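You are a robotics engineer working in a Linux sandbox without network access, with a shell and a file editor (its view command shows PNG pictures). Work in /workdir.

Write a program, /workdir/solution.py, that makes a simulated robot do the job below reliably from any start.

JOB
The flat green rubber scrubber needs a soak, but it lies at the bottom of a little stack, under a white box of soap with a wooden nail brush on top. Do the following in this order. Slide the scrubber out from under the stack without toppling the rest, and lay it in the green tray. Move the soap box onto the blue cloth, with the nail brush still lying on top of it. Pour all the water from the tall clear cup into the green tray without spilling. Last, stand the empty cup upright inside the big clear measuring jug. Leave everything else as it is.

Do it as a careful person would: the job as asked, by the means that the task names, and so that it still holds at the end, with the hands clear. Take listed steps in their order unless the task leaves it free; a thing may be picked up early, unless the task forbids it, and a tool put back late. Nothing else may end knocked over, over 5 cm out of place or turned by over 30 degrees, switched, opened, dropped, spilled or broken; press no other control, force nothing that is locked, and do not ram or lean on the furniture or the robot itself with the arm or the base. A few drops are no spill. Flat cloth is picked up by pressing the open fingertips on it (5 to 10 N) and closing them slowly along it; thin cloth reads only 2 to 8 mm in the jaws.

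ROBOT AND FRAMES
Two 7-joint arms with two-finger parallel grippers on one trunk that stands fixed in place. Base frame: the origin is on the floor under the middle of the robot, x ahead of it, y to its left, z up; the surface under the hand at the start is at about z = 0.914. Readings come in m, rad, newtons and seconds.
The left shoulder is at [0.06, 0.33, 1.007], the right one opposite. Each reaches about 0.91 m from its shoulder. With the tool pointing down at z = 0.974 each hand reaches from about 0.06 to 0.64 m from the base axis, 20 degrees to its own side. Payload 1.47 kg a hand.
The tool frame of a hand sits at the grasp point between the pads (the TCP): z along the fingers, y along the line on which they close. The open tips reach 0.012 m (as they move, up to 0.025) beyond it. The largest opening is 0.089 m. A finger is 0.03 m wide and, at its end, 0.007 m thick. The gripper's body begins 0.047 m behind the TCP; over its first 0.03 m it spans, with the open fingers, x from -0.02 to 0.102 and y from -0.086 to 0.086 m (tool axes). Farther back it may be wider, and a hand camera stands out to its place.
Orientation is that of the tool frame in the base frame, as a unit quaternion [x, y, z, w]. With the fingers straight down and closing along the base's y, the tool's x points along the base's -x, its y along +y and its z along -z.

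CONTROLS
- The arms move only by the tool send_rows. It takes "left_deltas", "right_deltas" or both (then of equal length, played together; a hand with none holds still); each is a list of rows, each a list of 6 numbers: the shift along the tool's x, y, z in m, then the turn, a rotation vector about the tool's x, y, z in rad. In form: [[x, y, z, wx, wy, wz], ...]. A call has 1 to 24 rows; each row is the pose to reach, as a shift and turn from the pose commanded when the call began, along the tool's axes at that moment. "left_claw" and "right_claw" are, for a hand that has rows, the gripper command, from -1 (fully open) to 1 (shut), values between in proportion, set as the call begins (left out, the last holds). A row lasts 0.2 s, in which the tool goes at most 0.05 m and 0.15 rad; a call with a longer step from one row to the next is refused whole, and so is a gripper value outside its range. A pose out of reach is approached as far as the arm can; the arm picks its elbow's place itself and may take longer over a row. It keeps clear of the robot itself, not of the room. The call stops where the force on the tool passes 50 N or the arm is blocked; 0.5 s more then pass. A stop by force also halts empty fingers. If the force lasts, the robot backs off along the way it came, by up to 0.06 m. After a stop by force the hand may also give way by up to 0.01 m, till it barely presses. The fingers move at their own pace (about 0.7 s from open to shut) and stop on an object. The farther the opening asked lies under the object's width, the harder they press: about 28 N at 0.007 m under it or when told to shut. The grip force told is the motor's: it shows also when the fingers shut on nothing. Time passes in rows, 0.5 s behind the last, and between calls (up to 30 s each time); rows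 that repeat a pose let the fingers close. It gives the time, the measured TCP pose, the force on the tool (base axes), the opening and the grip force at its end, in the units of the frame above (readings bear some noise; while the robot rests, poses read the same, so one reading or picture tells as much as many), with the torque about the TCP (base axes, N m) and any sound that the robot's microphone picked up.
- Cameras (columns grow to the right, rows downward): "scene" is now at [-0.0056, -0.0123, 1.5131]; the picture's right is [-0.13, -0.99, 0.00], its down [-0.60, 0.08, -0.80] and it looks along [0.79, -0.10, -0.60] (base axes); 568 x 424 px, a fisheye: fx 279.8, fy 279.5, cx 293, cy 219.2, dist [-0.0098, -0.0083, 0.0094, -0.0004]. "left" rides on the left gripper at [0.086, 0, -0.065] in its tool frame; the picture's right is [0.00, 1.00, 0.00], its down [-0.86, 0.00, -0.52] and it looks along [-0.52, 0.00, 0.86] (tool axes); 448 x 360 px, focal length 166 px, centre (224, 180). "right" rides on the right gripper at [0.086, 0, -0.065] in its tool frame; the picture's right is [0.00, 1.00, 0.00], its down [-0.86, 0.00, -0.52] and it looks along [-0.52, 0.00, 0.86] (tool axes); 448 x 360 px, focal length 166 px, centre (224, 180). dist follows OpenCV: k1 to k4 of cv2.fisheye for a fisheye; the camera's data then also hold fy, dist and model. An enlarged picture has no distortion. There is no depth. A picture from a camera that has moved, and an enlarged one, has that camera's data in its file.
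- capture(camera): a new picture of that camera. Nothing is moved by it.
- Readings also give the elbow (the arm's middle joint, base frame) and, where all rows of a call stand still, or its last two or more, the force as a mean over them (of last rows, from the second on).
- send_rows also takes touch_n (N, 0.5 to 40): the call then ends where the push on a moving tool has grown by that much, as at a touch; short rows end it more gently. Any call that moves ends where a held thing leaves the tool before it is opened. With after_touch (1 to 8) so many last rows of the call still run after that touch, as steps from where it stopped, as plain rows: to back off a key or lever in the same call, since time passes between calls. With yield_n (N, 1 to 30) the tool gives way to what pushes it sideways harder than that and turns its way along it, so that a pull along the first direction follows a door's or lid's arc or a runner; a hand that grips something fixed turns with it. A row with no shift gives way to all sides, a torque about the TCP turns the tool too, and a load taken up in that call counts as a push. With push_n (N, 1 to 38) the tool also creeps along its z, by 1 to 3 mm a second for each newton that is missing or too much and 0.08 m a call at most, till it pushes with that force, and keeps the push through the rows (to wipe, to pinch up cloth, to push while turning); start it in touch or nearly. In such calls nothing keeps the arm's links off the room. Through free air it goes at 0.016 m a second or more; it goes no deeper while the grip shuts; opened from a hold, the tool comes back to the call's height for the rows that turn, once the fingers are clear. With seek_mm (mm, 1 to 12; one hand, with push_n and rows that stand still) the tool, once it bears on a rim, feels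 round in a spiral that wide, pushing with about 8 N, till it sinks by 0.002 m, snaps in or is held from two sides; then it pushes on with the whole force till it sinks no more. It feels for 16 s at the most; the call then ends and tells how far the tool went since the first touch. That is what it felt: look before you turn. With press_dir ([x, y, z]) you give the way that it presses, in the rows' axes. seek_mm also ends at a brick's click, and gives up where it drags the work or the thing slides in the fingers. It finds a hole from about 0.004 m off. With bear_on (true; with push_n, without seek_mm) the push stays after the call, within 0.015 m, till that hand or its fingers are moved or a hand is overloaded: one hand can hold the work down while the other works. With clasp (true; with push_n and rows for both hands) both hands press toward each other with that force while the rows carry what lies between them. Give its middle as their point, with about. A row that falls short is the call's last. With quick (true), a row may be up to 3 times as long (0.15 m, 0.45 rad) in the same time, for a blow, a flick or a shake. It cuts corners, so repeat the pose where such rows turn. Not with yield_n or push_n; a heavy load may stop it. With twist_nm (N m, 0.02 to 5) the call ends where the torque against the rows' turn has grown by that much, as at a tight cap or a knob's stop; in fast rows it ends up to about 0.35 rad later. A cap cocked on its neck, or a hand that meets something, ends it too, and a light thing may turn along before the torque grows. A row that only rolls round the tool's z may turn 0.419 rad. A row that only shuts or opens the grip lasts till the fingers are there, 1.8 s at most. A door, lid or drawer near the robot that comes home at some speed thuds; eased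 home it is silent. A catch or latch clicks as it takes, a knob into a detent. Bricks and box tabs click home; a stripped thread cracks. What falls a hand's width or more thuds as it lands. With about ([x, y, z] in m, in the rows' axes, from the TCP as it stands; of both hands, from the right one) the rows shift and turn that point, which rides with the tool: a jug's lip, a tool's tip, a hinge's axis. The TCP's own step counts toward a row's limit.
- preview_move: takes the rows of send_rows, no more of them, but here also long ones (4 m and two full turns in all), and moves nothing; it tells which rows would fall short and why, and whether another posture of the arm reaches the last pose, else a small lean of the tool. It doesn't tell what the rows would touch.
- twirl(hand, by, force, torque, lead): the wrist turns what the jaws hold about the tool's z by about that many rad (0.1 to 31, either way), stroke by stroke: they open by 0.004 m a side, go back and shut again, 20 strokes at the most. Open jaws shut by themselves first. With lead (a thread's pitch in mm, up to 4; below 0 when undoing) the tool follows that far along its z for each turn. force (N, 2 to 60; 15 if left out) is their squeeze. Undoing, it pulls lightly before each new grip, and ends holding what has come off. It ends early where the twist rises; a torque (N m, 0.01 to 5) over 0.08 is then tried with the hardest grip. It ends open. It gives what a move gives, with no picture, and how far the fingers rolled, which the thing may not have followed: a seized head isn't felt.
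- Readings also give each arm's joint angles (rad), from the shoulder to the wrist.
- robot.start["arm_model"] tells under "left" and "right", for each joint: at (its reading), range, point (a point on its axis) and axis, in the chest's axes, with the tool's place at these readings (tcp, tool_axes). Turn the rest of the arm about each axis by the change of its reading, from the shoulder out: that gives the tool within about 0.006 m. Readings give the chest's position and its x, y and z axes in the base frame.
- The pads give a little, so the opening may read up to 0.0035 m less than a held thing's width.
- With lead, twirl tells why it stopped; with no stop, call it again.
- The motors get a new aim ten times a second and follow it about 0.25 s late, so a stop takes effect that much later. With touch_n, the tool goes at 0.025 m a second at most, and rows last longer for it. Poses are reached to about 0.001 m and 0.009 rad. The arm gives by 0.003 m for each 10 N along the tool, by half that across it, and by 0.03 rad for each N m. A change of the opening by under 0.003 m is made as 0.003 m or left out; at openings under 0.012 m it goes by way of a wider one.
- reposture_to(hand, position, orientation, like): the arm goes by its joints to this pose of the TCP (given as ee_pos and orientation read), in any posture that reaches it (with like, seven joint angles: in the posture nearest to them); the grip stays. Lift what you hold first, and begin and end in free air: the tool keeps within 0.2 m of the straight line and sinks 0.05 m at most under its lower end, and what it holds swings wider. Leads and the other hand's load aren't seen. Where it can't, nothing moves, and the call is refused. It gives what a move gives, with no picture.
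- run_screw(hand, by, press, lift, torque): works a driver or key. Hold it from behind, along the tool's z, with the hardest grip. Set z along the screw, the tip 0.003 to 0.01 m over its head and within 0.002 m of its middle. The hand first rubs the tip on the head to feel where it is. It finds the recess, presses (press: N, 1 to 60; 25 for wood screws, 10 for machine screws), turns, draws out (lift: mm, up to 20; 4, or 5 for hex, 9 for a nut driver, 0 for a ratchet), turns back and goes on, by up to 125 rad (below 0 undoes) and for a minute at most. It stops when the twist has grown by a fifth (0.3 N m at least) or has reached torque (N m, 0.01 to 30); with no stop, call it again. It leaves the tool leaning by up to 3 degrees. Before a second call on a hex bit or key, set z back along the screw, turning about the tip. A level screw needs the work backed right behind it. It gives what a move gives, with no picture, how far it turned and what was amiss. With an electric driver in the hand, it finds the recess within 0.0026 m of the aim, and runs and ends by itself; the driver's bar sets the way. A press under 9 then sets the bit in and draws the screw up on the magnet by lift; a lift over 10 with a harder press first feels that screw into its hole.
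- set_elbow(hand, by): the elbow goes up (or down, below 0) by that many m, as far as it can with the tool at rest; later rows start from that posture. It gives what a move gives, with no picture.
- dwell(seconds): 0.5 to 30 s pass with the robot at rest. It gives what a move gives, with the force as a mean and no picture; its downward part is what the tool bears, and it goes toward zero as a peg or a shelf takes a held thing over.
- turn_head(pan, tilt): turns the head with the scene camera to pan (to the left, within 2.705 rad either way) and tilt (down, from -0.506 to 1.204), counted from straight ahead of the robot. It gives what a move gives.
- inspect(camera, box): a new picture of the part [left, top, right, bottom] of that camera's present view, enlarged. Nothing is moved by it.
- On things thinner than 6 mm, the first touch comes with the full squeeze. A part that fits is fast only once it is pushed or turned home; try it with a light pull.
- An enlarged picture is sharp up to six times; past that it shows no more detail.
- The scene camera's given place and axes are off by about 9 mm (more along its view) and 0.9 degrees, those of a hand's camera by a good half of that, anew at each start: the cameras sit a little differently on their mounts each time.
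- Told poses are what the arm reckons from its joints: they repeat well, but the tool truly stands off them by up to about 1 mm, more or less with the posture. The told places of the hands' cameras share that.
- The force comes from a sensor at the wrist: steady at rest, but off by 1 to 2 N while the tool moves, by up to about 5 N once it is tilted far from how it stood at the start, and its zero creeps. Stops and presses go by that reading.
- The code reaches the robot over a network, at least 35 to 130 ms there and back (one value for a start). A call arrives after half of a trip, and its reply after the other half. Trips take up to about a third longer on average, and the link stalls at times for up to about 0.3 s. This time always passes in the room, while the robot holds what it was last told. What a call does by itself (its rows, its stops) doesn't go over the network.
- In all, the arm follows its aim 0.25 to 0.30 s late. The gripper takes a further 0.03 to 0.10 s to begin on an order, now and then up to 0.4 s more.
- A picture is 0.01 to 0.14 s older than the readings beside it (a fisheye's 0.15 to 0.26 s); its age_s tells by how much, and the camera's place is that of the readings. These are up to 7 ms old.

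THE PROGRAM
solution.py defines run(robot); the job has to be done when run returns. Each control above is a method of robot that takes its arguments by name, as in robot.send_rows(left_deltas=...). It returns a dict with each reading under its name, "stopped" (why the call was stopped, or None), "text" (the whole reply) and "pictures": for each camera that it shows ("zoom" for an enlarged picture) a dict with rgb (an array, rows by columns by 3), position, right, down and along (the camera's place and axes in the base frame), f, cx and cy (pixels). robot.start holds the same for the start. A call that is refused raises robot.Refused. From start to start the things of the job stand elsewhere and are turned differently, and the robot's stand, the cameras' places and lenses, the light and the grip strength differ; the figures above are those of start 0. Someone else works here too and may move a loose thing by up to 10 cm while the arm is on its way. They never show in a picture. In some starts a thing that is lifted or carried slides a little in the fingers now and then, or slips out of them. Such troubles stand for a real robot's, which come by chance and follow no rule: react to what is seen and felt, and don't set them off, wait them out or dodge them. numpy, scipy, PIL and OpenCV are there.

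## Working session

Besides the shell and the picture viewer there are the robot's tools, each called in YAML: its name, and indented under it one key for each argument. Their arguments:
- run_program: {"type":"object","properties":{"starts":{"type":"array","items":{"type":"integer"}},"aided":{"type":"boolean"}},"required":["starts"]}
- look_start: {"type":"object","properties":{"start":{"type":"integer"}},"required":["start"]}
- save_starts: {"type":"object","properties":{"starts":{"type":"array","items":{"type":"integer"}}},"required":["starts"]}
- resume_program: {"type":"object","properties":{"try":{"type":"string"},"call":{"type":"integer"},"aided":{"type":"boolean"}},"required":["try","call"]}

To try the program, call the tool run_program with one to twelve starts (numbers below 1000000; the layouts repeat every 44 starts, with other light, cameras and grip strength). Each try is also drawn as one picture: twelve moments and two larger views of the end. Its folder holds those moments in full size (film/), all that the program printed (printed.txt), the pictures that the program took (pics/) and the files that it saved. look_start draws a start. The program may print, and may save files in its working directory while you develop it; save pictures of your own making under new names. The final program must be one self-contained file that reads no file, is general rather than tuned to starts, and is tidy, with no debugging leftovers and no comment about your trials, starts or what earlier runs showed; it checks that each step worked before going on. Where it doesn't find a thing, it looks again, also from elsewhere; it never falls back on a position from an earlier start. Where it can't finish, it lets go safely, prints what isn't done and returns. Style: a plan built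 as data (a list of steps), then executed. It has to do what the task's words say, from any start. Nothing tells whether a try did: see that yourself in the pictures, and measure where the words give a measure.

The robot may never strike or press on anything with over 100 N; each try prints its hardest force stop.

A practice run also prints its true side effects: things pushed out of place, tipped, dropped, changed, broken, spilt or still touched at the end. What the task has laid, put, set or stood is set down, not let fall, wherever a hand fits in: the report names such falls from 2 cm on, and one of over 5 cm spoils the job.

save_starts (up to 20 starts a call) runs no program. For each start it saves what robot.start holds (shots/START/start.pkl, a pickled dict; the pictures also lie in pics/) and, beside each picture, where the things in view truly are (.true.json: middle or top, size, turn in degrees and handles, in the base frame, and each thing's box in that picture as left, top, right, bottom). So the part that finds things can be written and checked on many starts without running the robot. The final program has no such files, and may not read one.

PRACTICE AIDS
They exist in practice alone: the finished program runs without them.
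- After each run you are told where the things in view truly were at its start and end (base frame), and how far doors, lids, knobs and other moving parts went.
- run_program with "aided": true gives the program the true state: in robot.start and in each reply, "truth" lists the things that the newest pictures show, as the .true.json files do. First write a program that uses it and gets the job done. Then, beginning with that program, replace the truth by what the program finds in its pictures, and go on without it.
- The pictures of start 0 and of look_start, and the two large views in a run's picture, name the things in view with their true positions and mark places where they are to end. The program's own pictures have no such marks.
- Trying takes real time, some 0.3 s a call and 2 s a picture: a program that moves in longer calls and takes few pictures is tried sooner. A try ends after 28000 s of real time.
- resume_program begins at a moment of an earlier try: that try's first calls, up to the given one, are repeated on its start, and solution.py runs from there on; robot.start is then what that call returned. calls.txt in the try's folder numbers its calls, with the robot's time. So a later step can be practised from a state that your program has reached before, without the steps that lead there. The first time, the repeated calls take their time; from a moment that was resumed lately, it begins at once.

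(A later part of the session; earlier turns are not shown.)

```bash
cd /workdir/dev; cat p0_head.py p1_camera.py p2_find.py
```

```text
"""Soak the scrubber: slide it out of the stack into the tray, move the soap box onto the cloth,
pour the cup into the tray and stand the cup in the jug."""
import copy
import itertools
from collections import Counter
from contextlib import suppress
from dataclasses import dataclass, replace
from functools import cached_property, partial
from typing import Callable

import cv2
import numpy as np
from scipy.spatial.distance import cdist
from scipy.spatial.transform import Rotation as Rot

COUNTER = 0.914
UP = np.array([0.0, 0.0, 1.0])
HANDS = {"left": 1, "right": -1}
WIDEST = 0.089


class Trouble(Exception):
    """A step did not go as planned and may be tried again."""


class NoWay(Trouble):
    """No route was found, and nothing has moved."""


def other_than(hand):
    return next(name for name in HANDS if name != hand)


def unit(vector):
    return np.asarray(vector, float) / np.linalg.norm(vector)


def turn_z(degrees):
    c, s = np.cos(np.radians(degrees)), np.sin(np.radians(degrees))
    return np.array([[c, -s, 0], [s, c, 0], [0, 0, 1.0]])


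def twist(rot):
    """The part of a rotation, or of each of many, that is about z, in degrees."""
    return np.degrees(np.arctan2(rot[..., 1, 0] - rot[..., 0, 1], rot[..., 0, 0] + rot[..., 1, 1]))


def tool(heading, pitch):
    """Tool axes with the fingers pitched down from a compass heading and the camera on their upper side."""
    c, s = np.cos(np.radians(pitch)), np.sin(np.radians(pitch))
    return turn_z(heading) @ np.array([[s, 0, c], [0, -1, 0], [c, 0, -s]])


def at_height(point, z):
    return np.array([point[0], point[1], z])


def apart(a, b):
    """The level distance between two points."""
    return float(np.hypot(a[0] - b[0], a[1] - b[1]))


def wrap(degrees, period=360):
    return (degrees + period / 2) % period - period / 2


class View:
    """A pinhole picture with its camera; mount is a correction of the camera's turn and place."""

    def __init__(self, camera, picture, mount=np.zeros(6)):
        self.camera = camera
        self.picture = picture
        self.rgb = np.asarray(picture["rgb"], np.float32)
        self.height, self.width = self.rgb.shape[:2]
        self.centre = np.array([picture["cx"], picture["cy"]]) - 0.5
        self.focal = picture["f"]
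        self.free = np.ones((self.height, self.width), np.float32)
        self.maps = {}
        self.correct(mount)

    def correct(self, mount):
        told = np.array([self.picture[axis] for axis in ("right", "down", "along")], float)
        self.axes = Rot.from_rotvec(mount[:3]).as_matrix() @ told
        self.eye = np.array(self.picture["position"]) + mount[3:] @ told

    def depth(self, points):
        return (np.asarray(points) - self.eye) @ self.axes[2]

    def project(self, points):
        local = (np.asarray(points) - self.eye) @ self.axes.T
        return self.centre + self.focal * local[..., :2] / np.maximum(local[..., 2:], 1e-3)

    def rays(self, pixels):
        return (np.asarray(pixels) - self.centre) / self.focal @ self.axes[:2] + self.axes[2]

    def ground(self, pixels, z=COUNTER):
        """Where the rays through these pixels meet the height z."""
        rays = self.rays(pixels)
        return self.eye + rays * ((z - self.eye[2]) / np.minimum(rays[..., 2:], -1e-3))

    def sample(self, image, pixels):
        """The image at these pixels (an array of rows by columns by 2); zero outside it."""
        pixels = np.clip(pixels, -1e4, 1e4).astype(np.float32)
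        return cv2.remap(image, pixels[..., 0], pixels[..., 1], cv2.INTER_LINEAR)

    def hide(self, middles, radii):
        """Marks what lies behind these balls as not seen."""
        rays = self.rays(np.dstack(np.meshgrid(np.arange(1.5, self.width, 4), np.arange(1.5, self.height, 4))))
        offsets = middles - self.eye
        tangents = np.sum(offsets ** 2, 1) - radii ** 2
        ahead = rays @ offsets[tangents > 0].T / np.linalg.norm(rays, axis=2, keepdims=True)
        clear = cv2.erode((ahead < np.sqrt(tangents[tangents > 0])).all(2).astype(np.float32), np.ones((3, 3)))
        self.free *= cv2.resize(clear, (self.width, self.height), interpolation=cv2.INTER_NEAREST)

    def without(self, *solids):
        """The same view, but blind where these convex solids (given by their corners) stand in the way."""
        other = copy.copy(self)
        other.maps, other.free = {"chroma": self.chroma()}, self.free.copy()
        for corners in solids:
            if self.depth(corners).min() > 0.01:
                cv2.fillConvexPoly(other.free, cv2.convexHull(self.project(corners).round().astype(np.int32)), 0)
        return other

    def chroma(self):
        """Colour as a complex number, red and blue against green, with the counter's grey at zero."""
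        if "chroma" not in self.maps:
            shade = np.log(blur(self.rgb, 0.8) + 6)
            colour, grey = shade[..., 0] - shade[..., 1] + 1j * (shade[..., 2] - shade[..., 1]), 0
            for reach in (0.2, 0.1):
                near = colour[(np.abs(colour - grey) < reach) & (shade[..., 1] > 4.3)]
                if len(near) > 500:
                    grey = complex(np.median(near.real), np.median(near.imag))
            self.maps["chroma"] = colour - grey
        return self.maps["chroma"]

    def coloured(self, hue, hue_span, saturation):
        """How fully each pixel has this colour, from 0 to 1."""
        if hue not in self.maps:
            colour = self.chroma() * np.exp(-1j * np.radians(hue))
            stray = np.abs(colour.imag) / (0.02 + np.abs(colour.real) * np.tan(np.radians(hue_span)))
            self.maps[hue] = (np.clip(colour.real / saturation, 0, 1) * np.clip(3 - 2.5 * stray, 0, 1)).astype(np.float32)
        return self.maps[hue]

    def speckle(self):
        """The local contrast, that of the bare counter, and the pixels that are grey enough to be the counter."""
        if "speckle" not in self.maps:
            grey = self.rgb.mean(2)
            plain = (np.abs(blur(self.chroma().real, 1.5) + 1j * blur(self.chroma().imag, 1.5)) < 0.09) & (blur(grey, 2) > 60)
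            plain = cv2.erode(plain.astype(np.float32), np.ones((5, 5))) * self.free
            contrast = blur(np.abs(blur(grey, 0.8) - blur(grey, 2.0)), 2.5) + 0.2
            self.maps["speckle"] = contrast, np.percentile(contrast[plain > 0], 60) if plain.any() else 1.0, plain
        return self.maps["speckle"]

    def veil(self):
        """Two layers: how much of the speckle is lost (0 to 1) where that can be told, and where it can."""
        if "veil" not in self.maps:
            contrast, usual, plain = self.speckle()
            self.maps["veil"] = np.dstack([np.clip(np.log(usual / contrast) / 0.8, 0, 1) * plain, plain]).astype(np.float32)
        return self.maps["veil"]

    def slopes(self):
        """The brightness gradient, scaled by the local contrast so that faint and strong edges count alike."""
        if "slopes" not in self.maps:
            grey = blur(self.rgb.mean(2), 1.0)
            slopes = np.dstack([np.gradient(grey, axis=1), np.gradient(grey, axis=0)])
            size = blur(np.linalg.norm(slopes, axis=2), 3) + 0.3
            self.maps["slopes"] = (slopes * (self.free / size)[..., None]).astype(np.float32)
        return self.maps["slopes"]


def blur(image, sigma):
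    return cv2.GaussianBlur(image, (0, 0), sigma)


def grid(x_range, y_range, step, z=COUNTER):
    x, y = np.meshgrid(np.arange(*x_range, step), np.arange(*y_range, step), indexing="ij")
    return np.dstack([x, y, np.full_like(x, z)])


def counter_grain(view, plan, step):
    """The speckle of the bare counter as seen from straight above, and where the view shows it."""
    pixels = view.project(plan)
    coarseness = max(0.3, 0.4 * step * view.focal / view.depth(view.ground([view.width / 2, view.height / 2])))
    rgb = view.sample(blur(view.rgb, coarseness), pixels)
    grey = rgb.mean(2)
    tint = blur(rgb, 1.5) / (np.median(view.rgb.reshape(-1, 3), 0) + 1)
    bare = (view.sample(view.free, pixels) > 0.99) & (blur(grey, 2) > 45) & (np.ptp(tint, axis=2) < 0.15 * tint.mean(2))
    shade = np.log(grey + 10)
    return blur(shade, 0.7) - blur(shade, 4), bare


def speckle_matches(views, reach):
    """Pixels at which two views show the same patch of the counter, looked for within this reach."""
    step, half = 0.0015, 16
    plan = grid((0.26, 0.8), (-0.75, 0.75), step)
    grains = [counter_grain(view, plan, step) for view in views]
    margin = int(reach / step)
    rim = half + margin
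    matches = []
    for (a, (grain_a, bare_a)), (b, (grain_b, bare_b)) in itertools.combinations(zip(views, grains), 2):
        if np.allclose(a.eye, b.eye, atol=0.01):
            continue
        common = cv2.blur((bare_a & bare_b).astype(np.float32), (2 * half + 1,) * 2) > 0.98
        first, second = [], []
        for i, j in np.argwhere(common[rim:-rim:half, rim:-rim:half]) * half + rim:
            score = cv2.matchTemplate(grain_b[i - rim:i + rim + 1, j - rim:j + rim + 1],
                                      grain_a[i - half:i + half + 1, j - half:j + half + 1], cv2.TM_CCOEFF_NORMED)
            u, v = np.unravel_index(score.argmax(), score.shape)
            if score[u, v] > 0.55 and 0 < min(u, v) and max(u, v) < 2 * margin:
                shift = [u - margin + vertex(*score[u - 1:u + 2, v]), v - margin + vertex(*score[u, v - 1:v + 2]), 0]
                first.append(plan[i, j])
                second.append(plan[i, j] + step * np.array(shift))
        if len(first) >= 4:
            matches.append((a, b, a.project(first), b.project(second)))
    return matches


def vertex(before, peak, after):
    return 0.5 * (before - after) / min(before - 2 * peak + after, -1e-9)


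def ground_slope(view, pixels):
    """Where these pixels lie on the counter, and how that changes with the view's correction."""
    points = view.ground(pixels)
    rays = points - view.eye
    moves = np.concatenate([np.cross(rays[:, None], view.axes), np.broadcast_to(view.axes, (len(rays), 3, 3))], 1)
    moves = moves - rays[:, None] * moves[..., 2:] / rays[:, None, 2:]
    return points[:, :2].ravel(), moves[..., :2].transpose(0, 2, 1).reshape(-1, 6)


def calibrate(views):
    """The camera corrections that make all views agree on the counter's speckle, and the misfit that is left.

    Each view from a hand gets a small correction of its own as well, for the play of the arm."""
    cameras = sorted({view.camera for view in views})
    spread = np.array([[0.01] * 3 + [0.007] * 3] * len(cameras)
                      + [[1e-4] * 6 if view.camera == "scene" else [0.0015] * 3 + [0.0005] * 3 for view in views])
    blocks = {view: [cameras.index(view.camera), len(cameras) + i] for i, view in enumerate(views)}
    guess, gaps = np.zeros_like(spread), []
    for reach, scales in ((0.035, np.geomspace(0.02, 0.001, 8)), (0.006, np.geomspace(0.001, 0.0003, 5))):
        matches = speckle_matches(views, reach)
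        for scale in scales:
            normal, pull, gaps = np.diag(spread.ravel() ** -2), guess.ravel() / spread.ravel() ** 2, []
            for a, b, in_a, in_b in matches:
                (at_a, slope_a), (at_b, slope_b) = ground_slope(a, in_a), ground_slope(b, in_b)
                slope = np.zeros((len(at_a), len(guess), 6))
                slope[:, blocks[a]] += slope_a[:, None]
                slope[:, blocks[b]] -= slope_b[:, None]
                slope, gap = slope.reshape(len(at_a), -1), at_a - at_b
                weighted = slope.T / (4 * (scale ** 2 + gap ** 2))
                normal, pull = normal + weighted @ slope, pull + weighted @ gap
                gaps.extend(np.abs(gap))
            guess -= np.linalg.solve(normal, pull).reshape(guess.shape)
            for view in views:
                view.correct(guess[blocks[view]].sum(0))
    return dict(zip(cameras, guess)), np.median(gaps) if len(gaps) > 200 else np.inf


def lift(flat, z):
    """Points in space from level places given as complex numbers."""
    return np.stack(np.broadcast_arrays(flat.real, flat.imag, z), -1)


def placed(poses, flat):
    return (poses[:, :1] + 1j * poses[:, 1:2]) + flat * np.exp(1j * np.radians(poses[:, 2:3]))


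def around(pose, spans, steps):
    axes = [middle + step * np.arange(-round(span / step), round(span / step) + 1) for middle, span, step in zip(pose, spans, steps)]
    return np.stack(np.meshgrid(*axes, indexing="ij"), -1).reshape(-1, len(pose))


def scores_of(score, poses):
    return np.concatenate([score(poses[i:i + 2000]) for i in range(0, len(poses), 2000)])


def best_near(score, pose, spans, steps):
    poses = around(pose, spans, steps)
    return poses[scores_of(score, poses).argmax()]


def peaks(poses, scores, spacing, count):
    """The best poses that lie at least this far apart or are turned clearly differently."""
    found = []
    for _ in range(count):
        found.append(poses[scores.argmax()])
        alike = (np.linalg.norm(poses[:, :2] - found[-1][:2], axis=1) < spacing) & (np.abs(wrap(poses[:, 2] - found[-1][2])) < 20)
        scores = np.where(alike, -np.inf, scores)
    return found


def showing(views, poses, z):
    """The views that show at least some of these places."""
    points = lift(placed(poses, np.zeros(1)), z)[::1 + len(poses) // 2000]
    return [view for view in views if view.sample(view.free, view.project(points)).any()]


def rounded(length, width, radius):
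    """A rectangle with round corners whose length lies along y."""
    angles = np.radians(np.arange(0, 360, 15) + 7.5)
    way = np.column_stack([np.cos(angles), np.sin(angles)])
    return np.sign(way) * [width / 2 - radius, length / 2 - radius] + radius * way


class Prism:
    """An upright coloured shape: its outline (anticlockwise), the heights of the coloured part and its colour."""

    def __init__(self, corners, low, high, hue, hue_span, saturation, period):
        ring = np.vstack([corners, corners[:1]])
        along = np.r_[0, np.cumsum(np.linalg.norm(np.diff(ring, axis=0), axis=1))]
        spots = np.linspace(0, along[-1], 96, endpoint=False)
        self.outline = np.interp(spots, along, ring[:, 0]) + 1j * np.interp(spots, along, ring[:, 1])
        self.normals = -1j * (np.roll(self.outline, -1) - np.roll(self.outline, 1))
        self.normals /= np.abs(self.normals)
        self.size = np.abs(self.outline).max()
        self.low, self.high, self.period = low, high, period
        self.colour = (hue, hue_span, saturation)

    def filled(self, views, floor, poses):
        """How much of the colour there is about these places."""
        rings = np.abs(self.outline).min() * np.outer((0.45, 0.9), np.exp(2j * np.pi * np.arange(8) / 8)).ravel()
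        points, found, seen = lift(placed(poses, rings), floor + self.high), 0, 0.2
        for view in views:
            free = view.sample(view.free, view.project(points))
            found, seen = found + (free * view.sample(view.coloured(*self.colour), view.project(points))).mean(1), seen + free.mean(1)
        return found / seen

    def edge(self, views, floor, gap, poses):
        """How much of the outline has the colour inside and not outside, and how much of it is in view."""
        every = 3 if gap > 0.004 else 1
        outline = placed(poses, self.outline[::every])
        normals = self.normals[::every] * np.exp(1j * np.radians(poses[:, 2:3]))
        found, seen = 0, 0
        for view in views:
            facing = (normals.conj() * (complex(*view.eye[:2]) - outline)).real > 0
            z = floor + np.where(facing, self.low, self.high)
            inner, outer = (view.project(lift(outline + side * gap * normals, z)) for side in (-1, 1))
            free, colour = view.sample(view.free, inner) * view.sample(view.free, outer), view.coloured(*self.colour)
            found = found + (free * (view.sample(colour, inner) - view.sample(colour, outer))).mean(1)
            seen = seen + free.mean(1)
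        return found, seen

    def search(self, views, floor, places):
        """The pose (x, y, degrees) about these places that suits the pictures best, and how well (0 to 1)."""
        def score(step):
            return lambda poses: self.edge(views, floor, max(step, 0.0012), poses)[0]

        def steps(step):
            return np.array([step, step, np.degrees(step / self.size)])

        guesses = peaks(places, scores_of(partial(self.filled, views, floor), places), 1.5 * self.size, 3)
        poses = np.vstack([around(guess, (0.6 * self.size, 0.6 * self.size, self.period / 2), steps(self.size / 10)) for guess in guesses])
        views = showing(views, poses, floor) or views
        fits = peaks(poses, scores_of(score(self.size / 10), poses), self.size / 2, 5)
        for step in np.geomspace(self.size / 20, 0.0004, 5):
            fits = [best_near(score(step), pose, 3 * steps(step), steps(step)) for pose in fits]
        found, seen = self.edge(views, floor, max(0.003, self.size / 20), np.array(fits))
        best = found.argmax()
        return fits[best], found[best] / max(seen[best], 0.3)


def edge_strength(view, points):
    """The strength of a steady edge along short curves; points are poses by curves by samples by 3."""
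    pixels = view.project(points)
    along = np.gradient(pixels, axis=2)
    across = np.stack([-along[..., 1], along[..., 0]], -1) / (np.linalg.norm(along, axis=-1, keepdims=True) + 1e-6)
    slopes = view.sample(view.slopes(), pixels.reshape(len(pixels), -1, 2)).reshape(pixels.shape)
    return np.abs(np.sum(slopes * across, -1).mean(2))


class Vessel:
    """A clear round shape that widens from its foot to its rim; a lying one has its mouth along its x."""

    def __init__(self, foot, rim, height, lying=False):
        self.foot, self.rim, self.height, self.lying = foot, rim, height, lying
        self.period = 360 if lying else 1e-6
        self.axes = Rot.from_euler("y", lying * np.arctan2(height, rim - foot)).as_matrix()
        self.origin = lying * np.array([-height / 2, 0, foot])

    def radius(self, z):
        return self.foot + (self.rim - self.foot) * z / self.height

    def frames(self, poses):
        """For each pose, the middle of the foot and the vessel's axes as rows."""
        turns = Rot.from_rotvec(np.outer(poses[:, 2], UP), degrees=True).as_matrix()
        return (poses * [1, 1, 0] + COUNTER * UP + turns @ self.origin)[:, None, None], (turns @ self.axes).transpose(0, 2, 1)[:, None]

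    def facing(self, view, origins, axes):
        """The camera's bearing about the axis, the angle from there to the outline, and how slantwise it looks."""
        x, y, z = np.moveaxis((view.eye - origins) @ axes.swapaxes(2, 3), -1, 0)
        off = np.hypot(x, y)
        return (x + 1j * y) / off, np.arccos(np.clip(self.radius(z) / off, -1, 1)), off / z

    def veil(self, views, poses):
        """How much duller the counter's speckle is through both walls than beside them."""
        heights = np.linspace(0.08, 0.92, 8)[:, None] * self.height
        radii = self.radius(heights)
        origins, axes = self.frames(poses)
        sums = np.zeros((4, 2, len(poses)))
        for view in views:
            toward, edge, slant = self.facing(view, origins, axes)
            parts = [(radii * np.exp(1j * edge * np.linspace(-0.72, 0.72, 7)), heights),
                     ((radii + [0.005, 0.012]) * np.exp(1j * edge), heights), ((radii + [0.005, 0.012]) * np.exp(-1j * edge), heights),
                     ((self.foot + np.array([[0.005], [0.012]])) * np.sign(slant) * np.exp(1j * edge * np.linspace(-0.8, 0.8, 5)),
                      -0.005 * self.lying)]
            for total, (flat, z) in zip(sums, parts):
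                pixels = view.project(origins + lift(toward * flat, z) @ axes).reshape(len(poses), -1, 2)
                total += np.clip(np.abs(slant.ravel()) / 0.2 - 1.5, 0, 1) * view.sample(view.veil(), pixels).mean(1).T
        body = sums[0, 0] / (sums[0, 1] + 0.1)
        beside = (sums[1:, 0] + 0.05 * body) / (sums[1:, 1] + 0.1)
        return body - 0.5 * (beside.mean(0) + beside.max(0))

    def edges(self, views, poses):
        """How clearly the pictures show the rim, the sides and the foot."""
        heights = np.linspace(0, self.height, 36).reshape(3, 12)
        origins, axes = self.frames(poses)
        strengths = []
        for view in views:
            toward, edge, _ = self.facing(view, origins, axes)
            curves = [(self.rim * np.exp(2j * np.pi * np.arange(120).reshape(10, 12) / 120), self.height),
                      (self.foot * np.exp(1j * np.linspace(-1.4, 1.4, 36).reshape(3, 12)), 0.003)]
            curves += [(self.radius(heights) * np.exp(1j * side * edge), heights) for side in (-1, 1)]
            points = origins + np.concatenate([lift(toward * flat, z) for flat, z in curves], 1) @ axes
            strengths.append(edge_strength(view, points).mean(1))
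        return np.mean(strengths, 0)

    def rim_strength(self, views, floor, places):
        """How clearly one of the views shows the whole rim, with the vessel standing at the best of these places."""
        rims = lift(placed(places, self.rim * np.exp(2j * np.pi * np.arange(120) / 120)), floor + self.height)
        return max(np.median(edge_strength(view, rims.reshape(-1, 10, 12, 3)), 1).max() for view in views)

    def fit(self, views, guess):
        origins, axes = self.frames(guess[None])
        axis = (origins + np.outer(np.linspace(0, self.height, 5), UP) @ axes)[0]
        views = [view for view in views if view.sample(view.free, view.project(axis)).mean() > 0.5]
        if not views:
            return guess, 0.0
        for span, step in [(0.018, 0.003)] * 2 + [(0.003, 0.001)] if self.lying else [(0.018, 0.0012), (0.0012, 0.0004)]:
            guess = best_near(lambda poses: self.edges(views, poses) + 0.3 * self.veil(views, poses), guess,
                              (span, span, 800 * span * self.lying), (step, step, 1000 * step))
        return guess, (self.edges(views, guess[None])[0] + self.veil(views, guess[None])[0]) / 2

    def search(self, views, floor, places):
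        """The pose that suits the pictures best, and how well, tried at the first place and where the speckle is dullest."""
        if self.lying:
            places = (places[::3, None] + np.outer(np.arange(0, 360, 20), UP)).reshape(-1, 3)
        guesses = [places[0], *peaks(places, scores_of(partial(self.veil, views), places), 0.04, 4)]
        guesses += [guess + 180 * UP for guess in guesses if self.lying]
        return max((self.fit(views, guess) for guess in guesses), key=lambda fit: fit[1])


SCRUBBER = Prism(np.array([(48.5, -1.4), (44.8, 4.7), (40, 8.4), (-32.2, 40.1), (-35.5, 40.4), (-38.8, 38), (-43.1, 24.8),
                           (-47.5, 9.5), (-48.8, -2.5), (-47.1, -14.6), (-42.7, -23.3), (-33.3, -32.1), (-21.3, -37.5),
                           (-7, -40.4), (7.2, -38.6), (21.4, -33.2), (32.4, -25.5), (41.8, -16.8), (47.2, -8)]) / 1000,
                 0.002, 0.012, 233, 9, 0.7, 360)
BRUSH_ON_BOX = Prism(rounded(0.095, 0.036, 0.012), 0.053, 0.065, 304, 12, 0.36, 180)
TRAY = Prism(rounded(0.2, 0.15, 0.014), 0.004, 0.04, 193, 18, 0.14, 180)
CLOTH = Prism(rounded(0.265, 0.265, 0.004), 0.002, 0.004, 126, 12, 0.5, 90)
CUP = Vessel(0.027, 0.0364, 0.145)
FALLEN_CUP = Vessel(0.027, 0.0364, 0.145, lying=True)
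UPTURNED_CUP = Vessel(0.0364, 0.027, 0.145)
JUG = Vessel(0.05, 0.0597, 0.145)
FLOOR_PLAN = ((0.2, 0.95), (-0.85, 0.85), 0.002)


def bare_counter(views):
    """Where views from different places agree on the speckle, so that nothing opaque lies there."""
    grains = [counter_grain(view, grid(*FLOOR_PLAN), FLOOR_PLAN[2]) for view in views]
    grains = [(np.tanh(grain / 0.03), bare) for grain, bare in grains]
    agreed, votes = 0, 0.2
    for (a, (grain_a, bare_a)), (b, (grain_b, bare_b)) in itertools.combinations(zip(views, grains), 2):
        if np.linalg.norm(a.eye - b.eye) > 0.1:
            match = blur(grain_a * grain_b, 4) / np.sqrt(blur(grain_a ** 2, 4) * blur(grain_b ** 2, 4) + 1e-4)
            agreed, votes = agreed + np.maximum(match, 0) ** 2 * (bare_a & bare_b), votes + (bare_a & bare_b)
    bare = cv2.morphologyEx((agreed / votes > 0.17).astype(np.uint8), cv2.MORPH_OPEN, np.ones((7, 7)))
    return cv2.morphologyEx(bare, cv2.MORPH_CLOSE, np.ones((11, 11)))
```

```bash
cd /workdir/dev; cat p3_arm.py p4_rig.py
```

```text
def skew(a):
    return np.array([[0, -a[2], a[1]], [a[2], 0, -a[0]], [-a[1], a[0], 0.0]])


def chain(link, start, end, radius, count):
    return [(link, *np.add(start, np.subtract(end, start) * t), radius) for t in np.linspace(0, 1, count)]


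# Balls that cover the links of an arm that points straight up: link, place from the shoulder, radius.
LINK_BALLS = np.array(
    chain(1, (0, -0.03, 0), (0, 0.03, 0), 0.075, 2) + chain(1, (0, 0, 0.08), (0, 0, 0.22), 0.065, 3)
    + chain(2, (0.053, -0.035, 0.293), (0.053, 0.035, 0.293), 0.06, 2)
    + chain(3, (0.01, 0, 0.35), (-0.025, 0, 0.41), 0.06, 2) + chain(3, (-0.025, 0, 0.47), (-0.025, 0, 0.58), 0.052, 3)
    + chain(4, (-0.025, -0.03, 0.636), (-0.025, 0.03, 0.636), 0.05, 2)
    + chain(5, (-0.101, 0, 0.63), (-0.101, 0, 0.72), 0.045, 3) + chain(5, (-0.06, 0, 0.636), (-0.06, 0, 0.67), 0.045, 2))


def tip_reach(opening):
    """How far the fingertips stand out beyond the TCP."""
    return np.sqrt(0.055 ** 2 - (opening / 2 - 0.0082) ** 2) - 0.030


def hand_balls(opening):
    """Balls that cover a gripper with its camera, in the tool frame; the fingers come first."""
    y, tip = opening / 2, tip_reach(opening)
    sides = (-1, 1)
    balls = [(x, s * (y + 0.0035), tip - back, 0.0035) for s in sides for x in (-0.0125, 0, 0.0125) for back in (0.003, 0.012)]
    balls += [(x, s * (y + 0.007), tip - back, 0.007) for s in sides for x in (-0.009, 0.009) for back in (0.022, 0.034)]
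    balls += [(x, s * (y + 0.01), tip - 0.046, 0.009) for s in sides for x in (-0.007, 0.007)]
    for s in sides:
        balls += [(0, s * (y + 0.024), tip - 0.063, 0.011), (0, s * (0.046 + 0.68 * y), 1.4 * tip - 0.09, 0.011),
                  (0, s * (0.04 + 0.45 * y), 0.7 * tip - 0.093, 0.011), (0, s * 0.026, -0.08, 0.029), (0, s * 0.02, -0.113, 0.035)]
        balls += [(x, s * out, -0.059, 0.012) for x in (-0.012, 0.012) for out in (0.012, 0.041)]
    balls += [(0, 0, -0.155, 0.05), (-0.04, 0, -0.105, 0.026), (0.094, 0, -0.085, 0.022), (0.06, 0, -0.115, 0.011)]
    return np.array(balls)


FINGER_BALLS, SEEN_BALLS, HAND_BALLS = 24, 42, 46


class Arm:
    """Kinematics of one arm, for many postures at once."""

    def __init__(self, model, chest):
        self.ref = np.array(model["at"])
        self.low, self.high = np.array(model["range"]).T
        self.points = np.array(model["point"]) + chest
        self.axes = np.array([unit(a) for a in model["axis"]])
        self.cross = np.array([skew(a) for a in self.axes])
        self.tcp = np.array(model["tcp"]) + chest
        self.tool = Rot.from_matrix(np.array(model["tool_axes"]).T).as_matrix()
        self.shoulder = self.points[0]
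        turn, shift = self.links(np.zeros((1, 7)))
        self.ball_link = LINK_BALLS[:, 0].astype(int)
        upright = LINK_BALLS[:, 1:4] + self.shoulder - shift[0, self.ball_link]
        self.ball_place = np.einsum("bji,bj->bi", turn[0, self.ball_link], upright)

    def links(self, q):
        turn, shift = np.tile(np.eye(3), (len(q), 1, 1)), np.zeros((len(q), 3))
        turns, shifts = [], []
        for i, k in enumerate(self.cross):
            angle = (q[:, i] - self.ref[i])[:, None, None]
            after = turn @ (np.eye(3) + np.sin(angle) * k + (1 - np.cos(angle)) * (k @ k))
            turn, shift = after, shift + (turn - after) @ self.points[i]
            turns.append(turn)
            shifts.append(shift)
        return np.stack(turns, 1), np.stack(shifts, 1)

    def pose(self, q):
        turn, shift = self.links(q)
        return turn[:, 6] @ self.tcp + shift[:, 6], turn[:, 6] @ self.tool

    def track(self, q, pos, rot, rounds=2):
        """The postures that the least joint motion from q gives at these poses, and by how much they miss."""
        for left in range(rounds, -1, -1):
            turn, shift = self.links(q)
            at = turn[:, 6] @ self.tcp + shift[:, 6]
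            error = np.hstack([pos - at, Rot.from_matrix(rot @ (turn[:, 6] @ self.tool).transpose(0, 2, 1)).as_rotvec()])
            if not left:
                return q, np.linalg.norm(error * [1, 1, 1, 0.2, 0.2, 0.2], axis=1)
            axes = np.einsum("njab,jb->nja", turn, self.axes)
            points = np.einsum("njab,jb->nja", turn, self.points) + shift
            jac = np.concatenate([np.cross(axes, at[:, None] - points), axes], 2)
            step = (jac @ np.linalg.solve(jac.transpose(0, 2, 1) @ jac + 1e-4 * np.eye(6), error[..., None]))[..., 0]
            q = q + step / np.maximum(1, np.abs(step).max(1, keepdims=True) / 0.5)

    def balls(self, q, opening):
        """Middles and radii of the balls that cover the hand and then the links."""
        turn, shift = self.links(q)
        hand = hand_balls(opening)
        on_hand = np.einsum("nab,kb->nka", turn[:, 6], hand[:, :3] @ self.tool.T + self.tcp) + shift[:, 6, None]
        on_links = np.einsum("nkab,kb->nka", turn[:, self.ball_link], self.ball_place) + shift[:, self.ball_link]
        return np.concatenate([on_hand, on_links], 1), np.r_[hand[:, 3], LINK_BALLS[:, 4]]

    def glide(self, q, pos, rot, step=0.025):
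        """Yields the postures on the straight way from the postures q to these poses, and by how much they miss."""
        start, start_rot = self.pose(q)
        turn = Rot.from_matrix(rot @ start_rot.transpose(0, 2, 1)).as_rotvec()
        count = int(max(np.linalg.norm(pos - start, axis=1).max(), np.linalg.norm(turn, axis=1).max() / 6) / step) + 1
        for part in np.arange(1, count + 1) / count:
            q, miss = self.track(q, start + part * (pos - start), Rot.from_rotvec(part * turn).as_matrix() @ start_rot)
            yield q, miss

    def reach(self, q, pos, rot):
        """Postures like q at these poses, with the roll of the tool left to the last joint."""
        roll = np.radians(twist(self.pose(q)[1].transpose(0, 2, 1) @ rot))
        q = q + np.outer(roll * (self.axes[6] @ self.tool[:, 2]), np.eye(7)[6])
        for q, _ in self.glide(q, pos, rot, 0.04):
            pass
        q = self.track(q, pos, rot, 4)[0]
        q[:, 6] = wrap(q[:, 6], 2 * np.pi)
        return q

    def swivels(self, q, angles):
        """Postures with the tool where q has it and the elbow swung to the sides."""
        pos, rot = self.pose(q[None])
        postures = np.tile(q, (len(angles), 1))
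        for _ in range(20):
            postures[:, 0] += np.array(angles) / 10
            postures = self.track(postures, pos, rot)[0]
        return postures


HIGH = COUNTER + 0.26
HEAD = {"pan": 0.0, "tilt": 0.85}
HAND_CAMERA = np.array([0.086, 0, -0.065])
PALM_EDGE = np.array([-0.02, 0, -0.047])


def home(hand):
    return np.array([0.45, 0.44 * HANDS[hand], 1.22]), tool(0, 60)


def between(start, end, parts):
    turn = Rot.from_matrix(end[1] @ start[1].T).as_rotvec()
    return [(start[0] + part * (end[0] - start[0]), Rot.from_rotvec(part * turn).as_matrix() @ start[1]) for part in parts]


def row_count(start, end, pace):
    """The rows that a move needs at this pace, in metres a row; a turn may go three times as fast, in radians."""
    angle = Rot.from_matrix(end[1] @ start[1].T).magnitude()
    return int(max(np.linalg.norm(end[0] - start[0]), angle / 3) / pace) + 1


class Rig:
    """The robot's controls in terms of the base frame."""

    def __init__(self, robot):
        self.robot = robot
        self.readings = dict(robot.start)
        self.arms = {hand: Arm(robot.start["arm_model"][hand], np.array(robot.start["chest position"])) for hand in HANDS}
        self.aims = {hand: self.pose(hand) for hand in HANDS}
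        self.mounts = {camera: np.zeros(6) for camera in ("scene", *HANDS)}
        self.rested = False
        self.head_picture = None
        self.homes = {}
        for hand, arm in self.arms.items():
            pos, rot = home(hand)
            self.homes[hand] = arm.reach(np.array([[0, -0.62, 0, 2.07, 0, 1.18, 0]]), pos[None], rot[None])[0]

    def call(self, control, **arguments):
        try:
            reply = getattr(self.robot, control)(**arguments)
        except self.robot.Refused as refusal:
            raise Trouble(f"{control} was refused: {refusal}") from None
        self.readings.update(reply)
        self.rested = control in ("dwell", "capture", "inspect")
        return reply

    def pose(self, hand):
        return np.array(self.readings[f"{hand}_ee_pos"]), Rot.from_quat(self.readings[f"{hand}_orientation"]).as_matrix()

    def joints(self, hand):
        return np.array(self.readings[f"{hand}_joint angles"])

    def width(self, hand):
        return self.readings[f"{hand}_grip_width"]

    def balls(self, hand):
        middles, radii = self.arms[hand].balls(self.joints(hand)[None], self.width(hand))
        return middles[0], radii

    def high_over(self, hand, point, rot, radius=0.52):
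        """A place in free air over a point, drawn in so that the wrist is within this radius of the shoulder."""
        wrist = at_height(point - 0.3 * rot[:, 2] - self.arms[hand].shoulder, 0)
        return at_height(point - wrist * max(1 - radius / np.linalg.norm(wrist), 0), HIGH)

    def weight(self, hand):
        return -self.call("dwell", seconds=1.0)[f"{hand}_force"][2]

    def follow(self, hand, poses, touch=None):
        """Plays the poses as rows. Tells whether a touch ended them; any other stop is a trouble."""
        for first in range(0, len(poses), 24):
            (origin, axes), part = self.aims[hand], poses[first:first + 24]
            rows = [np.r_[(pos - origin) @ axes, Rot.from_matrix(axes.T @ rot).as_rotvec()].tolist() for pos, rot in part]
            stopped = self.call("send_rows", **{f"{hand}_deltas": rows}, **({"touch_n": touch} if touch else {}))["stopped"]
            arrived = not stopped and np.linalg.norm(self.pose(hand)[0] - part[-1][0]) < 0.008
            self.aims[hand] = part[-1] if arrived else self.pose(hand)
            if touch and stopped and "as much as was asked" in stopped:
                return True
            if not arrived:
                raise Trouble(stopped or f"the {hand} hand fell short")
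        return False

    def move(self, hand, pos, rot, pace=0.045, guard=None):
        """A straight move that starts and ends softly; with a guard it must not meet a push of that size."""
        start, end = self.aims[hand], (np.asarray(pos), rot)
        count = int(1.6 * row_count(start, end, pace)) + 1
        count = min(count, max(24, int(1.6 * row_count(start, end, 0.047)) + 1))
        if self.follow(hand, between(start, end, (1 - np.cos(np.pi * np.arange(1, count + 1) / count)) / 2), guard):
            raise Trouble(f"the {hand} hand met something")

    def sweep(self, hand, stops):
        """Goes through poses without halting; each stop is a position, axes and a pace."""
        poses = [self.aims[hand]]
        for pos, rot, pace in stops:
            count = row_count(poses[-1], (pos, rot), pace)
            poses += between(poses[-1], (pos, rot), np.arange(1, count + 1) / count)
        self.follow(hand, poses[1:])

    def lower(self, hand, depth):
        """Goes down slowly until what is held touches; tells whether it did within this depth."""
        pos, rot = self.aims[hand]
        count = int(depth / 0.0015) + 1
        return self.follow(hand, [(pos - UP * depth * i / count, rot) for i in range(1, count + 1)], touch=3.0)

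    def grip(self, hand, opening):
        claw = float(np.clip(1 - 2 * opening / WIDEST, -1, 1))
        self.call("send_rows", **{f"{hand}_deltas": [[0.0] * 6], f"{hand}_claw": claw})
        self.call("dwell", seconds=0.5)
        return self.width(hand)

    def swing(self, hand, pos, rot, posture):
        """Goes by the joints to a pose in free air."""
        stopped = self.call("reposture_to", hand=hand, position=[float(v) for v in pos],
                            orientation=Rot.from_matrix(rot).as_quat().tolist(), like=posture.tolist())["stopped"]
        self.aims[hand] = self.pose(hand) if stopped else (np.asarray(pos), rot)
        if stopped:
            raise Trouble(stopped)

    def parked(self, hand):
        return np.linalg.norm(self.pose(hand)[0] - home(hand)[0]) < 0.01

    def go_home(self, hand):
        if not self.parked(hand) or np.abs(self.joints(hand) - self.homes[hand]).max() > 0.1:
            self.swing(hand, *home(hand), self.homes[hand])

    def face_counter(self):
        self.call("turn_head", **HEAD)
        self.call("dwell", seconds=0.5)
        self.head_picture = self.call("capture", camera="scene")["pictures"]["scene"]

    def look(self, camera, point=None, radius=0.2):
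        """A view from a camera: the whole of a hand's picture, or the part within a radius of a point, enlarged."""
        if not self.rested:
            self.call("dwell", seconds=0.5)
        if point is None:
            picture = self.call("capture", camera=camera)["pictures"][camera]
        else:
            picture = self.call("inspect", camera=camera, box=self.box_around(camera, point, radius))["pictures"]["zoom"]
        view = View(camera, picture, self.mounts[camera])
        for hand in HANDS:
            middles, radii = self.balls(hand)
            view.hide(*((middles[:SEEN_BALLS], radii[:SEEN_BALLS]) if hand == camera else (middles, radii + 0.005)))
        return view

    def box_around(self, camera, point, radius):
        picture = self.head_picture if camera == "scene" else self.robot.start["pictures"][camera]
        size = np.array(np.shape(picture["rgb"])[1::-1])
        eye, axes = np.array(picture["position"]), np.array([picture[axis] for axis in ("right", "down", "along")])
        if camera != "scene":
            then = Rot.from_quat(self.robot.start[f"{camera}_orientation"]).as_matrix()
            pos, rot = self.pose(camera)
            eye, axes = pos + rot @ HAND_CAMERA, axes @ then @ rot.T
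        local = Rot.from_rotvec(self.mounts[camera][:3]).apply(axes @ (point - eye) - self.mounts[camera][3:])
        if picture.get("model") == "fisheye":
            off_axis = np.linalg.norm(local[:2]) + 1e-9
            slope, half = local[:2] / off_axis * np.arctan2(off_axis, local[2]), radius / np.linalg.norm(local) * np.ones(2)
        else:
            slope, half = local[:2] / max(local[2], 0.02), radius / max(local[2], 0.02) * size / size[1]
        half = np.clip(half * picture["f"], size / 12, size / 2)
        middle = np.clip([picture["cx"], picture["cy"]] + picture["f"] * slope, half, size - half)
        return [int(round(v)) for v in (*(middle - half), *(middle + half))]
```

```bash
cd /workdir/dev; cat p5_plan.py p6_scene.py
```

```text
def over(level, points, top):
    """The distance to an upright body from the level distance to its outline."""
    above = points[..., 2] - top
    return np.hypot(np.maximum(level, 0), np.maximum(above, 0)) + np.minimum(np.maximum(level, above), 0)


@dataclass(frozen=True)
class Block:
    """An upright part of a thing, with a rounded rectangle for an outline; a hollow one is only a wall."""
    length: float
    width: float
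    height: float
    corner: float
    hollow: bool = False

    def level(self, flat):
        x, y = np.abs(flat.real) - self.width / 2 + self.corner, np.abs(flat.imag) - self.length / 2 + self.corner
        return np.hypot(np.maximum(x, 0), np.maximum(y, 0)) + np.minimum(np.maximum(x, y), 0) - self.corner

    @cached_property
    def corners(self):
        ring = rounded(self.length, self.width, self.corner)[1::3]
        return np.array([(x, y, z) for x, y in ring for z in (0, self.height)])


@dataclass
class Thing:
    """A thing of the job, with where it was last seen and the height that it stands on."""
    look: object
    blocks: tuple
    deck: float = 0.0
    wanted: float = 0.02
    soft: bool = False
    floor: float = COUNTER
    pose: np.ndarray = None

    def base(self):
        return at_height(self.pose, self.floor)

    def spot(self, x, y, z):
        """A point given in the thing's own axes."""
        return self.base() + turn_z(self.pose[2]) @ [x, y, z]

    def corners(self):
        return self.base() + np.vstack([block.corners for block in self.blocks]) @ turn_z(self.pose[2]).T

    def flat(self, points):
        return (points[..., 0] + 1j * points[..., 1] - complex(*self.pose[:2])) * np.exp(-1j * np.radians(self.pose[2]))

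    def level(self, points):
        return np.minimum.reduce([block.level(self.flat(points)) for block in self.blocks])

    def distance(self, points):
        flat, distances = self.flat(points), []
        for block in self.blocks:
            level = block.level(flat)
            distances.append(over(np.abs(level + 0.001) - 0.001 if block.hollow else level, points, self.floor + block.height))
        return np.minimum.reduce(distances)


@dataclass(frozen=True)
class Balls:
    """A body covered by balls."""
    middles: np.ndarray
    radii: np.ndarray
    wanted, soft = 0.03, False

    def distance(self, points):
        gaps = cdist(points.reshape(-1, 3), self.middles) - self.radii
        return gaps.min(1).reshape(points.shape[:-1])


@dataclass(frozen=True)
class Clutter:
    """The low things about the counter that are no part of the job, as a map of level distances to them."""
    gaps: np.ndarray
    wanted, soft = 0.015, True

    def level(self, points):
        cells = ((points[..., :2] - [FLOOR_PLAN[0][0], FLOOR_PLAN[1][0]]) / FLOOR_PLAN[2]).astype(int)
        cells = np.clip(cells, 0, np.array(self.gaps.shape) - 1)
        return self.gaps[cells[..., 0], cells[..., 1]]

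    def distance(self, points):
        return over(self.level(points), points, COUNTER + 0.06)


class Room:
    """The counter, the walls beside and behind it, and the robot's mast and head."""
    wanted, soft = 0.025, False

    @staticmethod
    def distance(points):
        x, y, z = np.moveaxis(points, -1, 0)
        counter = np.hypot(np.maximum(0.22 - x, 0), np.maximum(z - COUNTER, 0)) + np.minimum(z - COUNTER, 0) * (x > 0.22)
        mast = np.hypot(x + 0.03, y) - np.where(z > 1.4, 0.11, 0.06)
        return np.minimum.reduce([counter, mast, 0.93 - x, y + 0.79])


@dataclass(frozen=True)
class Leg:
    """The end of a straight move; the fingers and what they hold may touch the bodies named."""
    pos: np.ndarray
    rot: np.ndarray
    touching: tuple = ()
    hold: "Hold" = None


@dataclass(frozen=True)
class Hold:
    """How a thing sits in a hand: its foot, axes and corners in the tool frame, and the opening on it."""
    name: str
    foot: np.ndarray
    axes: np.ndarray
    corners: np.ndarray
    width: float

    @classmethod
    def of(cls, name, thing, pos, rot, width):
        return cls(name, (thing.base() - pos) @ rot, rot.T @ turn_z(thing.pose[2]), (thing.corners() - pos) @ rot, width)

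    def leg(self, foot, yaw, touching=(), roll=0):
        """The move that brings the thing's foot to a point, level unless the tool is rolled."""
        rot = turn_z(yaw) @ self.axes.T @ turn_z(roll)
        return Leg(foot - rot @ self.foot, rot, touching, self)


class Planner:
    """Rehearses routes on a model of the arm and picks the one that keeps best clear of everything."""

    def __init__(self, rig):
        self.rig = rig
        self.seeds = {hand: arm.swivels(rig.homes[hand], (0, 0.3, -0.3, 0.65, -0.65)) for hand, arm in rig.arms.items()}

    def choose(self, hand, route_for, options, bodies, swing=False, strict=True, limit=np.inf):
        """The best of the options, which map the arguments of route_for to a cost, and the posture to swing to first.

        A route that starts with a swing keeps some reach to spare, as it is planned again later.
        Unless strict, the least bad route is taken where none is clear."""
        if not options:
            raise NoWay(f"no place for the {hand} hand to go")
        arm, now = self.rig.arms[hand], self.rig.joints(hand)
        bodies = {"room": Room, "other arm": Balls(*self.rig.balls(other_than(hand))), **bodies}
        seeds = self.seeds[hand] if swing else now[None]
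        keys = [key for key in options for _ in seeds]
        routes = [route for route in (route_for(*key) for key in options) for _ in seeds]
        first = np.tile(seeds, (len(options), 1))
        wanted = {"reach": 0.002, "range": 0.3, "stretch": 0.55, "pace": 0.25, **{name: body.wanted for name, body in bodies.items()}}
        least = {name: np.full(len(keys), np.inf) for name in wanted}
        firm = {name: 0.28 if swing and name == "stretch" else 0 for name in wanted if strict and not (name in bodies and bodies[name].soft)}
        alive = np.arange(len(keys))
        if swing:
            first = arm.reach(first, np.array([route[0].pos for route in routes]), np.array([route[0].rot for route in routes]))
            for part in np.linspace(0.2, 0.8, 4):
                self.measure(arm, now + part * (first - now), [route[0] for route in routes], bodies, least, alive)
        q = first
        for index in range(len(routes[0])):
            legs, before = [routes[i][index] for i in alive], q
            for q, miss in arm.glide(q, np.array([leg.pos for leg in legs]), np.array([leg.rot for leg in legs])):
                self.measure(arm, q, legs, bodies, least, alive)
                for name, value in (("reach", 0.002 - miss), ("pace", 0.5 - np.abs(q - before).max(1)), ("stretch", q[:, 3] - 0.45),
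                                    ("range", np.minimum(q - arm.low, arm.high - q).min(1) - 0.06)):
                    least[name][alive] = np.minimum(least[name][alive], value)
                before = q
            going = np.all([np.isfinite(q).all(1)] + [least[name][alive] > floor for name, floor in firm.items()], 0)
            q, alive = q[going], alive[going]
            self.last = least, keys, index
            if not len(alive):
                raise NoWay(f"no clear way for the {hand} hand")
        costs = sum(np.maximum(1 - least[name][alive] / room, 0) ** 2 for name, room in wanted.items())
        costs = costs + [options[keys[i]] for i in alive] + 0.02 * np.abs(first[alive] - self.rig.homes[hand]).sum(1)
        if costs.min() > limit:
            raise NoWay(f"too little room for the {hand} hand")
        best = alive[costs.argmin()]
        self.last = least, keys, best, costs.min(), len(alive), q[costs.argmin()]
        return keys[best], first[best]

    @staticmethod
    def measure(arm, q, legs, bodies, least, which):
        """Lowers the least clearances by those of these postures."""
        hold, grasping = legs[0].hold, FINGER_BALLS
        points, radii = arm.balls(q, hold.width if hold else WIDEST)
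        radii[HAND_BALLS:] += 0.008
        if hold:
            pos, rot = arm.pose(q)
            load = np.array([leg.hold.corners for leg in legs]) @ rot.transpose(0, 2, 1) + pos[:, None]
            points, radii = np.concatenate([load, points], 1), np.r_[np.zeros(len(hold.corners)), radii]
            grasping += len(hold.corners)
        for name, body in bodies.items():
            if not hold or name != hold.name:
                skip = grasping if name in legs[0].touching else 0
                least[name][which] = np.minimum(least[name][which], (body.distance(points[:, skip:]) - radii[skip:]).min(1))
PORTABLE = ("scrubber", "box", "cup")
FALLEN = ("fallen cup", "upturned cup")


class Scene:
    """Where the things of the job are. The white box is told by the brush that lies on it."""

    def __init__(self, rig):
        self.rig = rig
        self.things = {
            "box": Thing(BRUSH_ON_BOX, (Block(0.092, 0.062, 0.034, 0.003), Block(0.095, 0.036, 0.068, 0.012)), floor=COUNTER + 0.013),
            "scrubber": Thing(SCRUBBER, (Block(0.081, 0.098, 0.014, 0.035),), deck=0.013, wanted=0.01),
            "tray": Thing(TRAY, (Block(0.2, 0.15, 0.04, 0.014, hollow=True),), deck=0.004),
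            "cloth": Thing(CLOTH, (Block(0.265, 0.265, 0.005, 0.004),), deck=0.005),
            "jug": Thing(JUG, (Block(0.12, 0.12, JUG.height, 0.06, hollow=True),), deck=0.004, wanted=0.03),
            "cup": Thing(CUP, (Block(0.073, 0.073, CUP.height, 0.0365),), wanted=0.035),
            "fallen cup": Thing(FALLEN_CUP, (Block(0.073, CUP.height, 0.07, 0.004),), wanted=0.01),
            "upturned cup": Thing(UPTURNED_CUP, (Block(0.073, 0.073, CUP.height, 0.0365),), wanted=0.035)}
        self.holds = {}
        self.seen = set()
        self.doubt = False
        self.clutter = Clutter(np.ones((1, 1)))
        self.front_edge = 0.0

    def overview(self):
        return [self.rig.look("scene", np.array([0.51, y, COUNTER])) for y in (0.5, 0.16, -0.16, -0.5)]

    def roam(self):
        """Views of the counter from both hands, each from three places."""
        views = []
        for hand, side in HANDS.items():
            for eye, heading in (((0.53, 0.45, 1.27), 40), ((0.49, 0.3, 1.32), 0), ((0.53, 0.12, 1.27), -40)):
                rot = tool(side * heading, 60)
                self.rig.move(hand, np.multiply(eye, (1, side, 1)) - rot @ HAND_CAMERA, rot)
                views.append(self.rig.look(hand))
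            self.rig.move(hand, *home(hand))
        return views

    def survey(self):
        """Trues the cameras up against each other, and maps the counter's edge and what else lies on it."""
        views = self.roam() + self.overview()
        mounts, misfit = calibrate(views)
        if misfit > 0.0005:
            raise Trouble("the cameras do not agree")
        self.rig.mounts = mounts
        self.refresh(views[-4:])
        plan, bare = grid(*FLOOR_PLAN), bare_counter(views) > 0
        self.front_edge = plan[np.argmax(bare.mean(1) > 0.2), 0, 0]
        bare |= plan[..., 0] < self.front_edge + 0.04
        for thing in self.known().values():
            bare |= thing.level(plan) < 0.045
        taken = cv2.morphologyEx((~bare).astype(np.uint8), cv2.MORPH_OPEN, np.ones((11, 11)))
        self.clutter = Clutter(cv2.distanceTransform(1 - taken, cv2.DIST_L2, 5) * FLOOR_PLAN[2])

    def known(self):
        """The things that have been found, with those in a hand moved to where it has them."""
        for hand, hold in self.holds.items():
            pos, rot = self.rig.aims[hand]
            foot = pos + rot @ hold.foot
            self.things[hold.name].pose = np.array([*foot[:2], twist(rot @ hold.axes)])
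            self.things[hold.name].floor = foot[2]
        return {name: thing for name, thing in self.things.items() if thing.pose is not None}

    def bodies(self):
        """All that an arm is to keep clear of; the jug's handle may stand off it in any direction."""
        bodies = {**self.known(), "clutter": self.clutter}
        if "jug" in bodies:
            bodies["handle"] = replace(bodies["jug"], blocks=(Block(0.2, 0.2, 0.135, 0.1),), soft=True, wanted=0.04)
        return bodies

    def floor_at(self, name, point):
        decks = [thing.deck for other, thing in self.known().items() if other != name and thing.level(point) < 0]
        return COUNTER + max(decks, default=0)

    def middle(self):
        """A place that both hands reach well."""
        return np.array([self.front_edge + 0.15, -0.12])

    def free_spots(self, name, near):
        """A few bare places for a thing, the best first."""
        spots = grid((self.front_edge + 0.08, 0.62), (-0.44, 0.6), 0.04).reshape(-1, 3)
        room = np.min([body.level(spots) for other, body in self.bodies().items() if other != name], 0)
        costs = np.linalg.norm(spots[:, :2] - near[:2], axis=1) + 3 * np.maximum(0.09 - room, 0)
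        return [spots[i] for i in np.argsort(costs) if room[i] > 0.055][:5]

    def find(self, name, views, just_seen=False):
        """Looks for a thing near where it was, then all over the counter; tells how well it fits, or 0 if not found.

        For a thing that was just seen, a fainter fit will do if it is at the same place."""
        thing, known = self.things[name], self.known()
        opaque = {"box", *(hold.name for hold in self.holds.values())} & set(known) - {name}
        views = [view.without(*(known[other].corners() for other in opaque)) for view in views]
        areas = [((0.56, 0, 0), (0.3, 0.72, 0))]
        if thing.pose is not None:
            areas.insert(0, (thing.pose, (0.12, 0.12, 0)))
        for middle, spans in areas:
            places = np.vstack([middle, around(middle, spans, (0.01, 0.01, 1))])
            if name.endswith("cup") and "jug" in known:
                places = places[(known["jug"].level(places) > 0.02) & (self.clutter.level(places) > 0) & (places[:, 0] > self.front_edge)]
            pose, quality = thing.look.search(views, thing.floor, places) if len(places) else (middle, 0)
            if quality > (0.33 if just_seen and apart(pose, thing.pose) < 0.004 else 0.5):
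                before = 0 if thing.pose is None else thing.pose[2]
                thing.pose = np.array([*pose[:2], before + wrap(pose[2] - before, thing.look.period)])
                return quality
        return 0

    def refresh(self, views=None):
        views = views or self.overview()
        for name in FALLEN:
            self.things[name].pose = None
        self.seen = {name for name in self.things if name not in FALLEN and self.find(name, views)}
        for name in self.seen.intersection(PORTABLE):
            if "scrubber" in self.seen or name != "box":
                self.things[name].floor = self.floor_at(name, self.things[name].base())

    def require(self, *names):
        """The things named; those that the head did not see are looked for from the hands too."""
        missing = [name for name in names if name not in self.seen]
        views = self.roam() + self.overview() if missing else []
        for name in missing:
            if not self.find(name, views):
                raise Trouble(f"the {name} is not to be seen")
            self.seen.add(name)
        return [self.things[name] for name in names]

    def glance(self, hand, point, radius):
        """A view from a parked hand that is turned toward a point for the while."""
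        pos, rot = home(hand)
        bearing = np.degrees(np.arctan2(point[1] - pos[1], point[0] - pos[0]))
        self.rig.move(hand, pos, turn_z(np.clip(bearing, -60, 60) if apart(point, pos) > 0.15 else 0) @ rot)
        view = self.rig.look(hand, point, radius)
        self.rig.move(hand, pos, rot)
        return view

    def sight(self, hand, name):
        """Looks at a thing closely, with the other hand's help if need be; tells how far it has moved."""
        thing = self.things[name]
        before, corners = thing.pose, thing.corners()
        middle = (corners.min(0) + corners.max(0)) / 2
        radius = np.linalg.norm(corners - middle, axis=1).max()
        views = [self.rig.look(hand, middle, radius + 0.03), self.rig.look("scene", middle, radius + 0.09)]
        other = other_than(hand)
        if not (self.find(name, views, just_seen=True)
                or self.rig.parked(other) and self.find(name, [*views, self.glance(other, middle, radius + 0.09)])):
            raise Trouble(f"the {name} is no longer to be seen")
        return apart(thing.pose, before) + 0.025 * np.radians(abs(thing.pose[2] - before[2]))

    def attitude(self, usual, *others):
        """Which of these attitudes a thing is in; where there is doubt, all cameras have a say."""
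        if usual in self.seen and not self.doubt:
            return usual
        views, last, fits = self.roam() + self.overview(), self.things[usual].pose, {}
        for name in (usual, *others):
            self.things[name].pose = last
            self.find(name, views[-4:])
            fits[name] = self.find(name, views), self.things[name].pose
            self.things[name].pose = None
        best = max(fits, key=lambda name: fits[name][0])
        if not fits[best][0]:
            raise Trouble(f"the {usual} is not to be seen")
        self.things[best].pose, self.doubt = fits[best][1], False
        self.seen.add(best)
        return best
```

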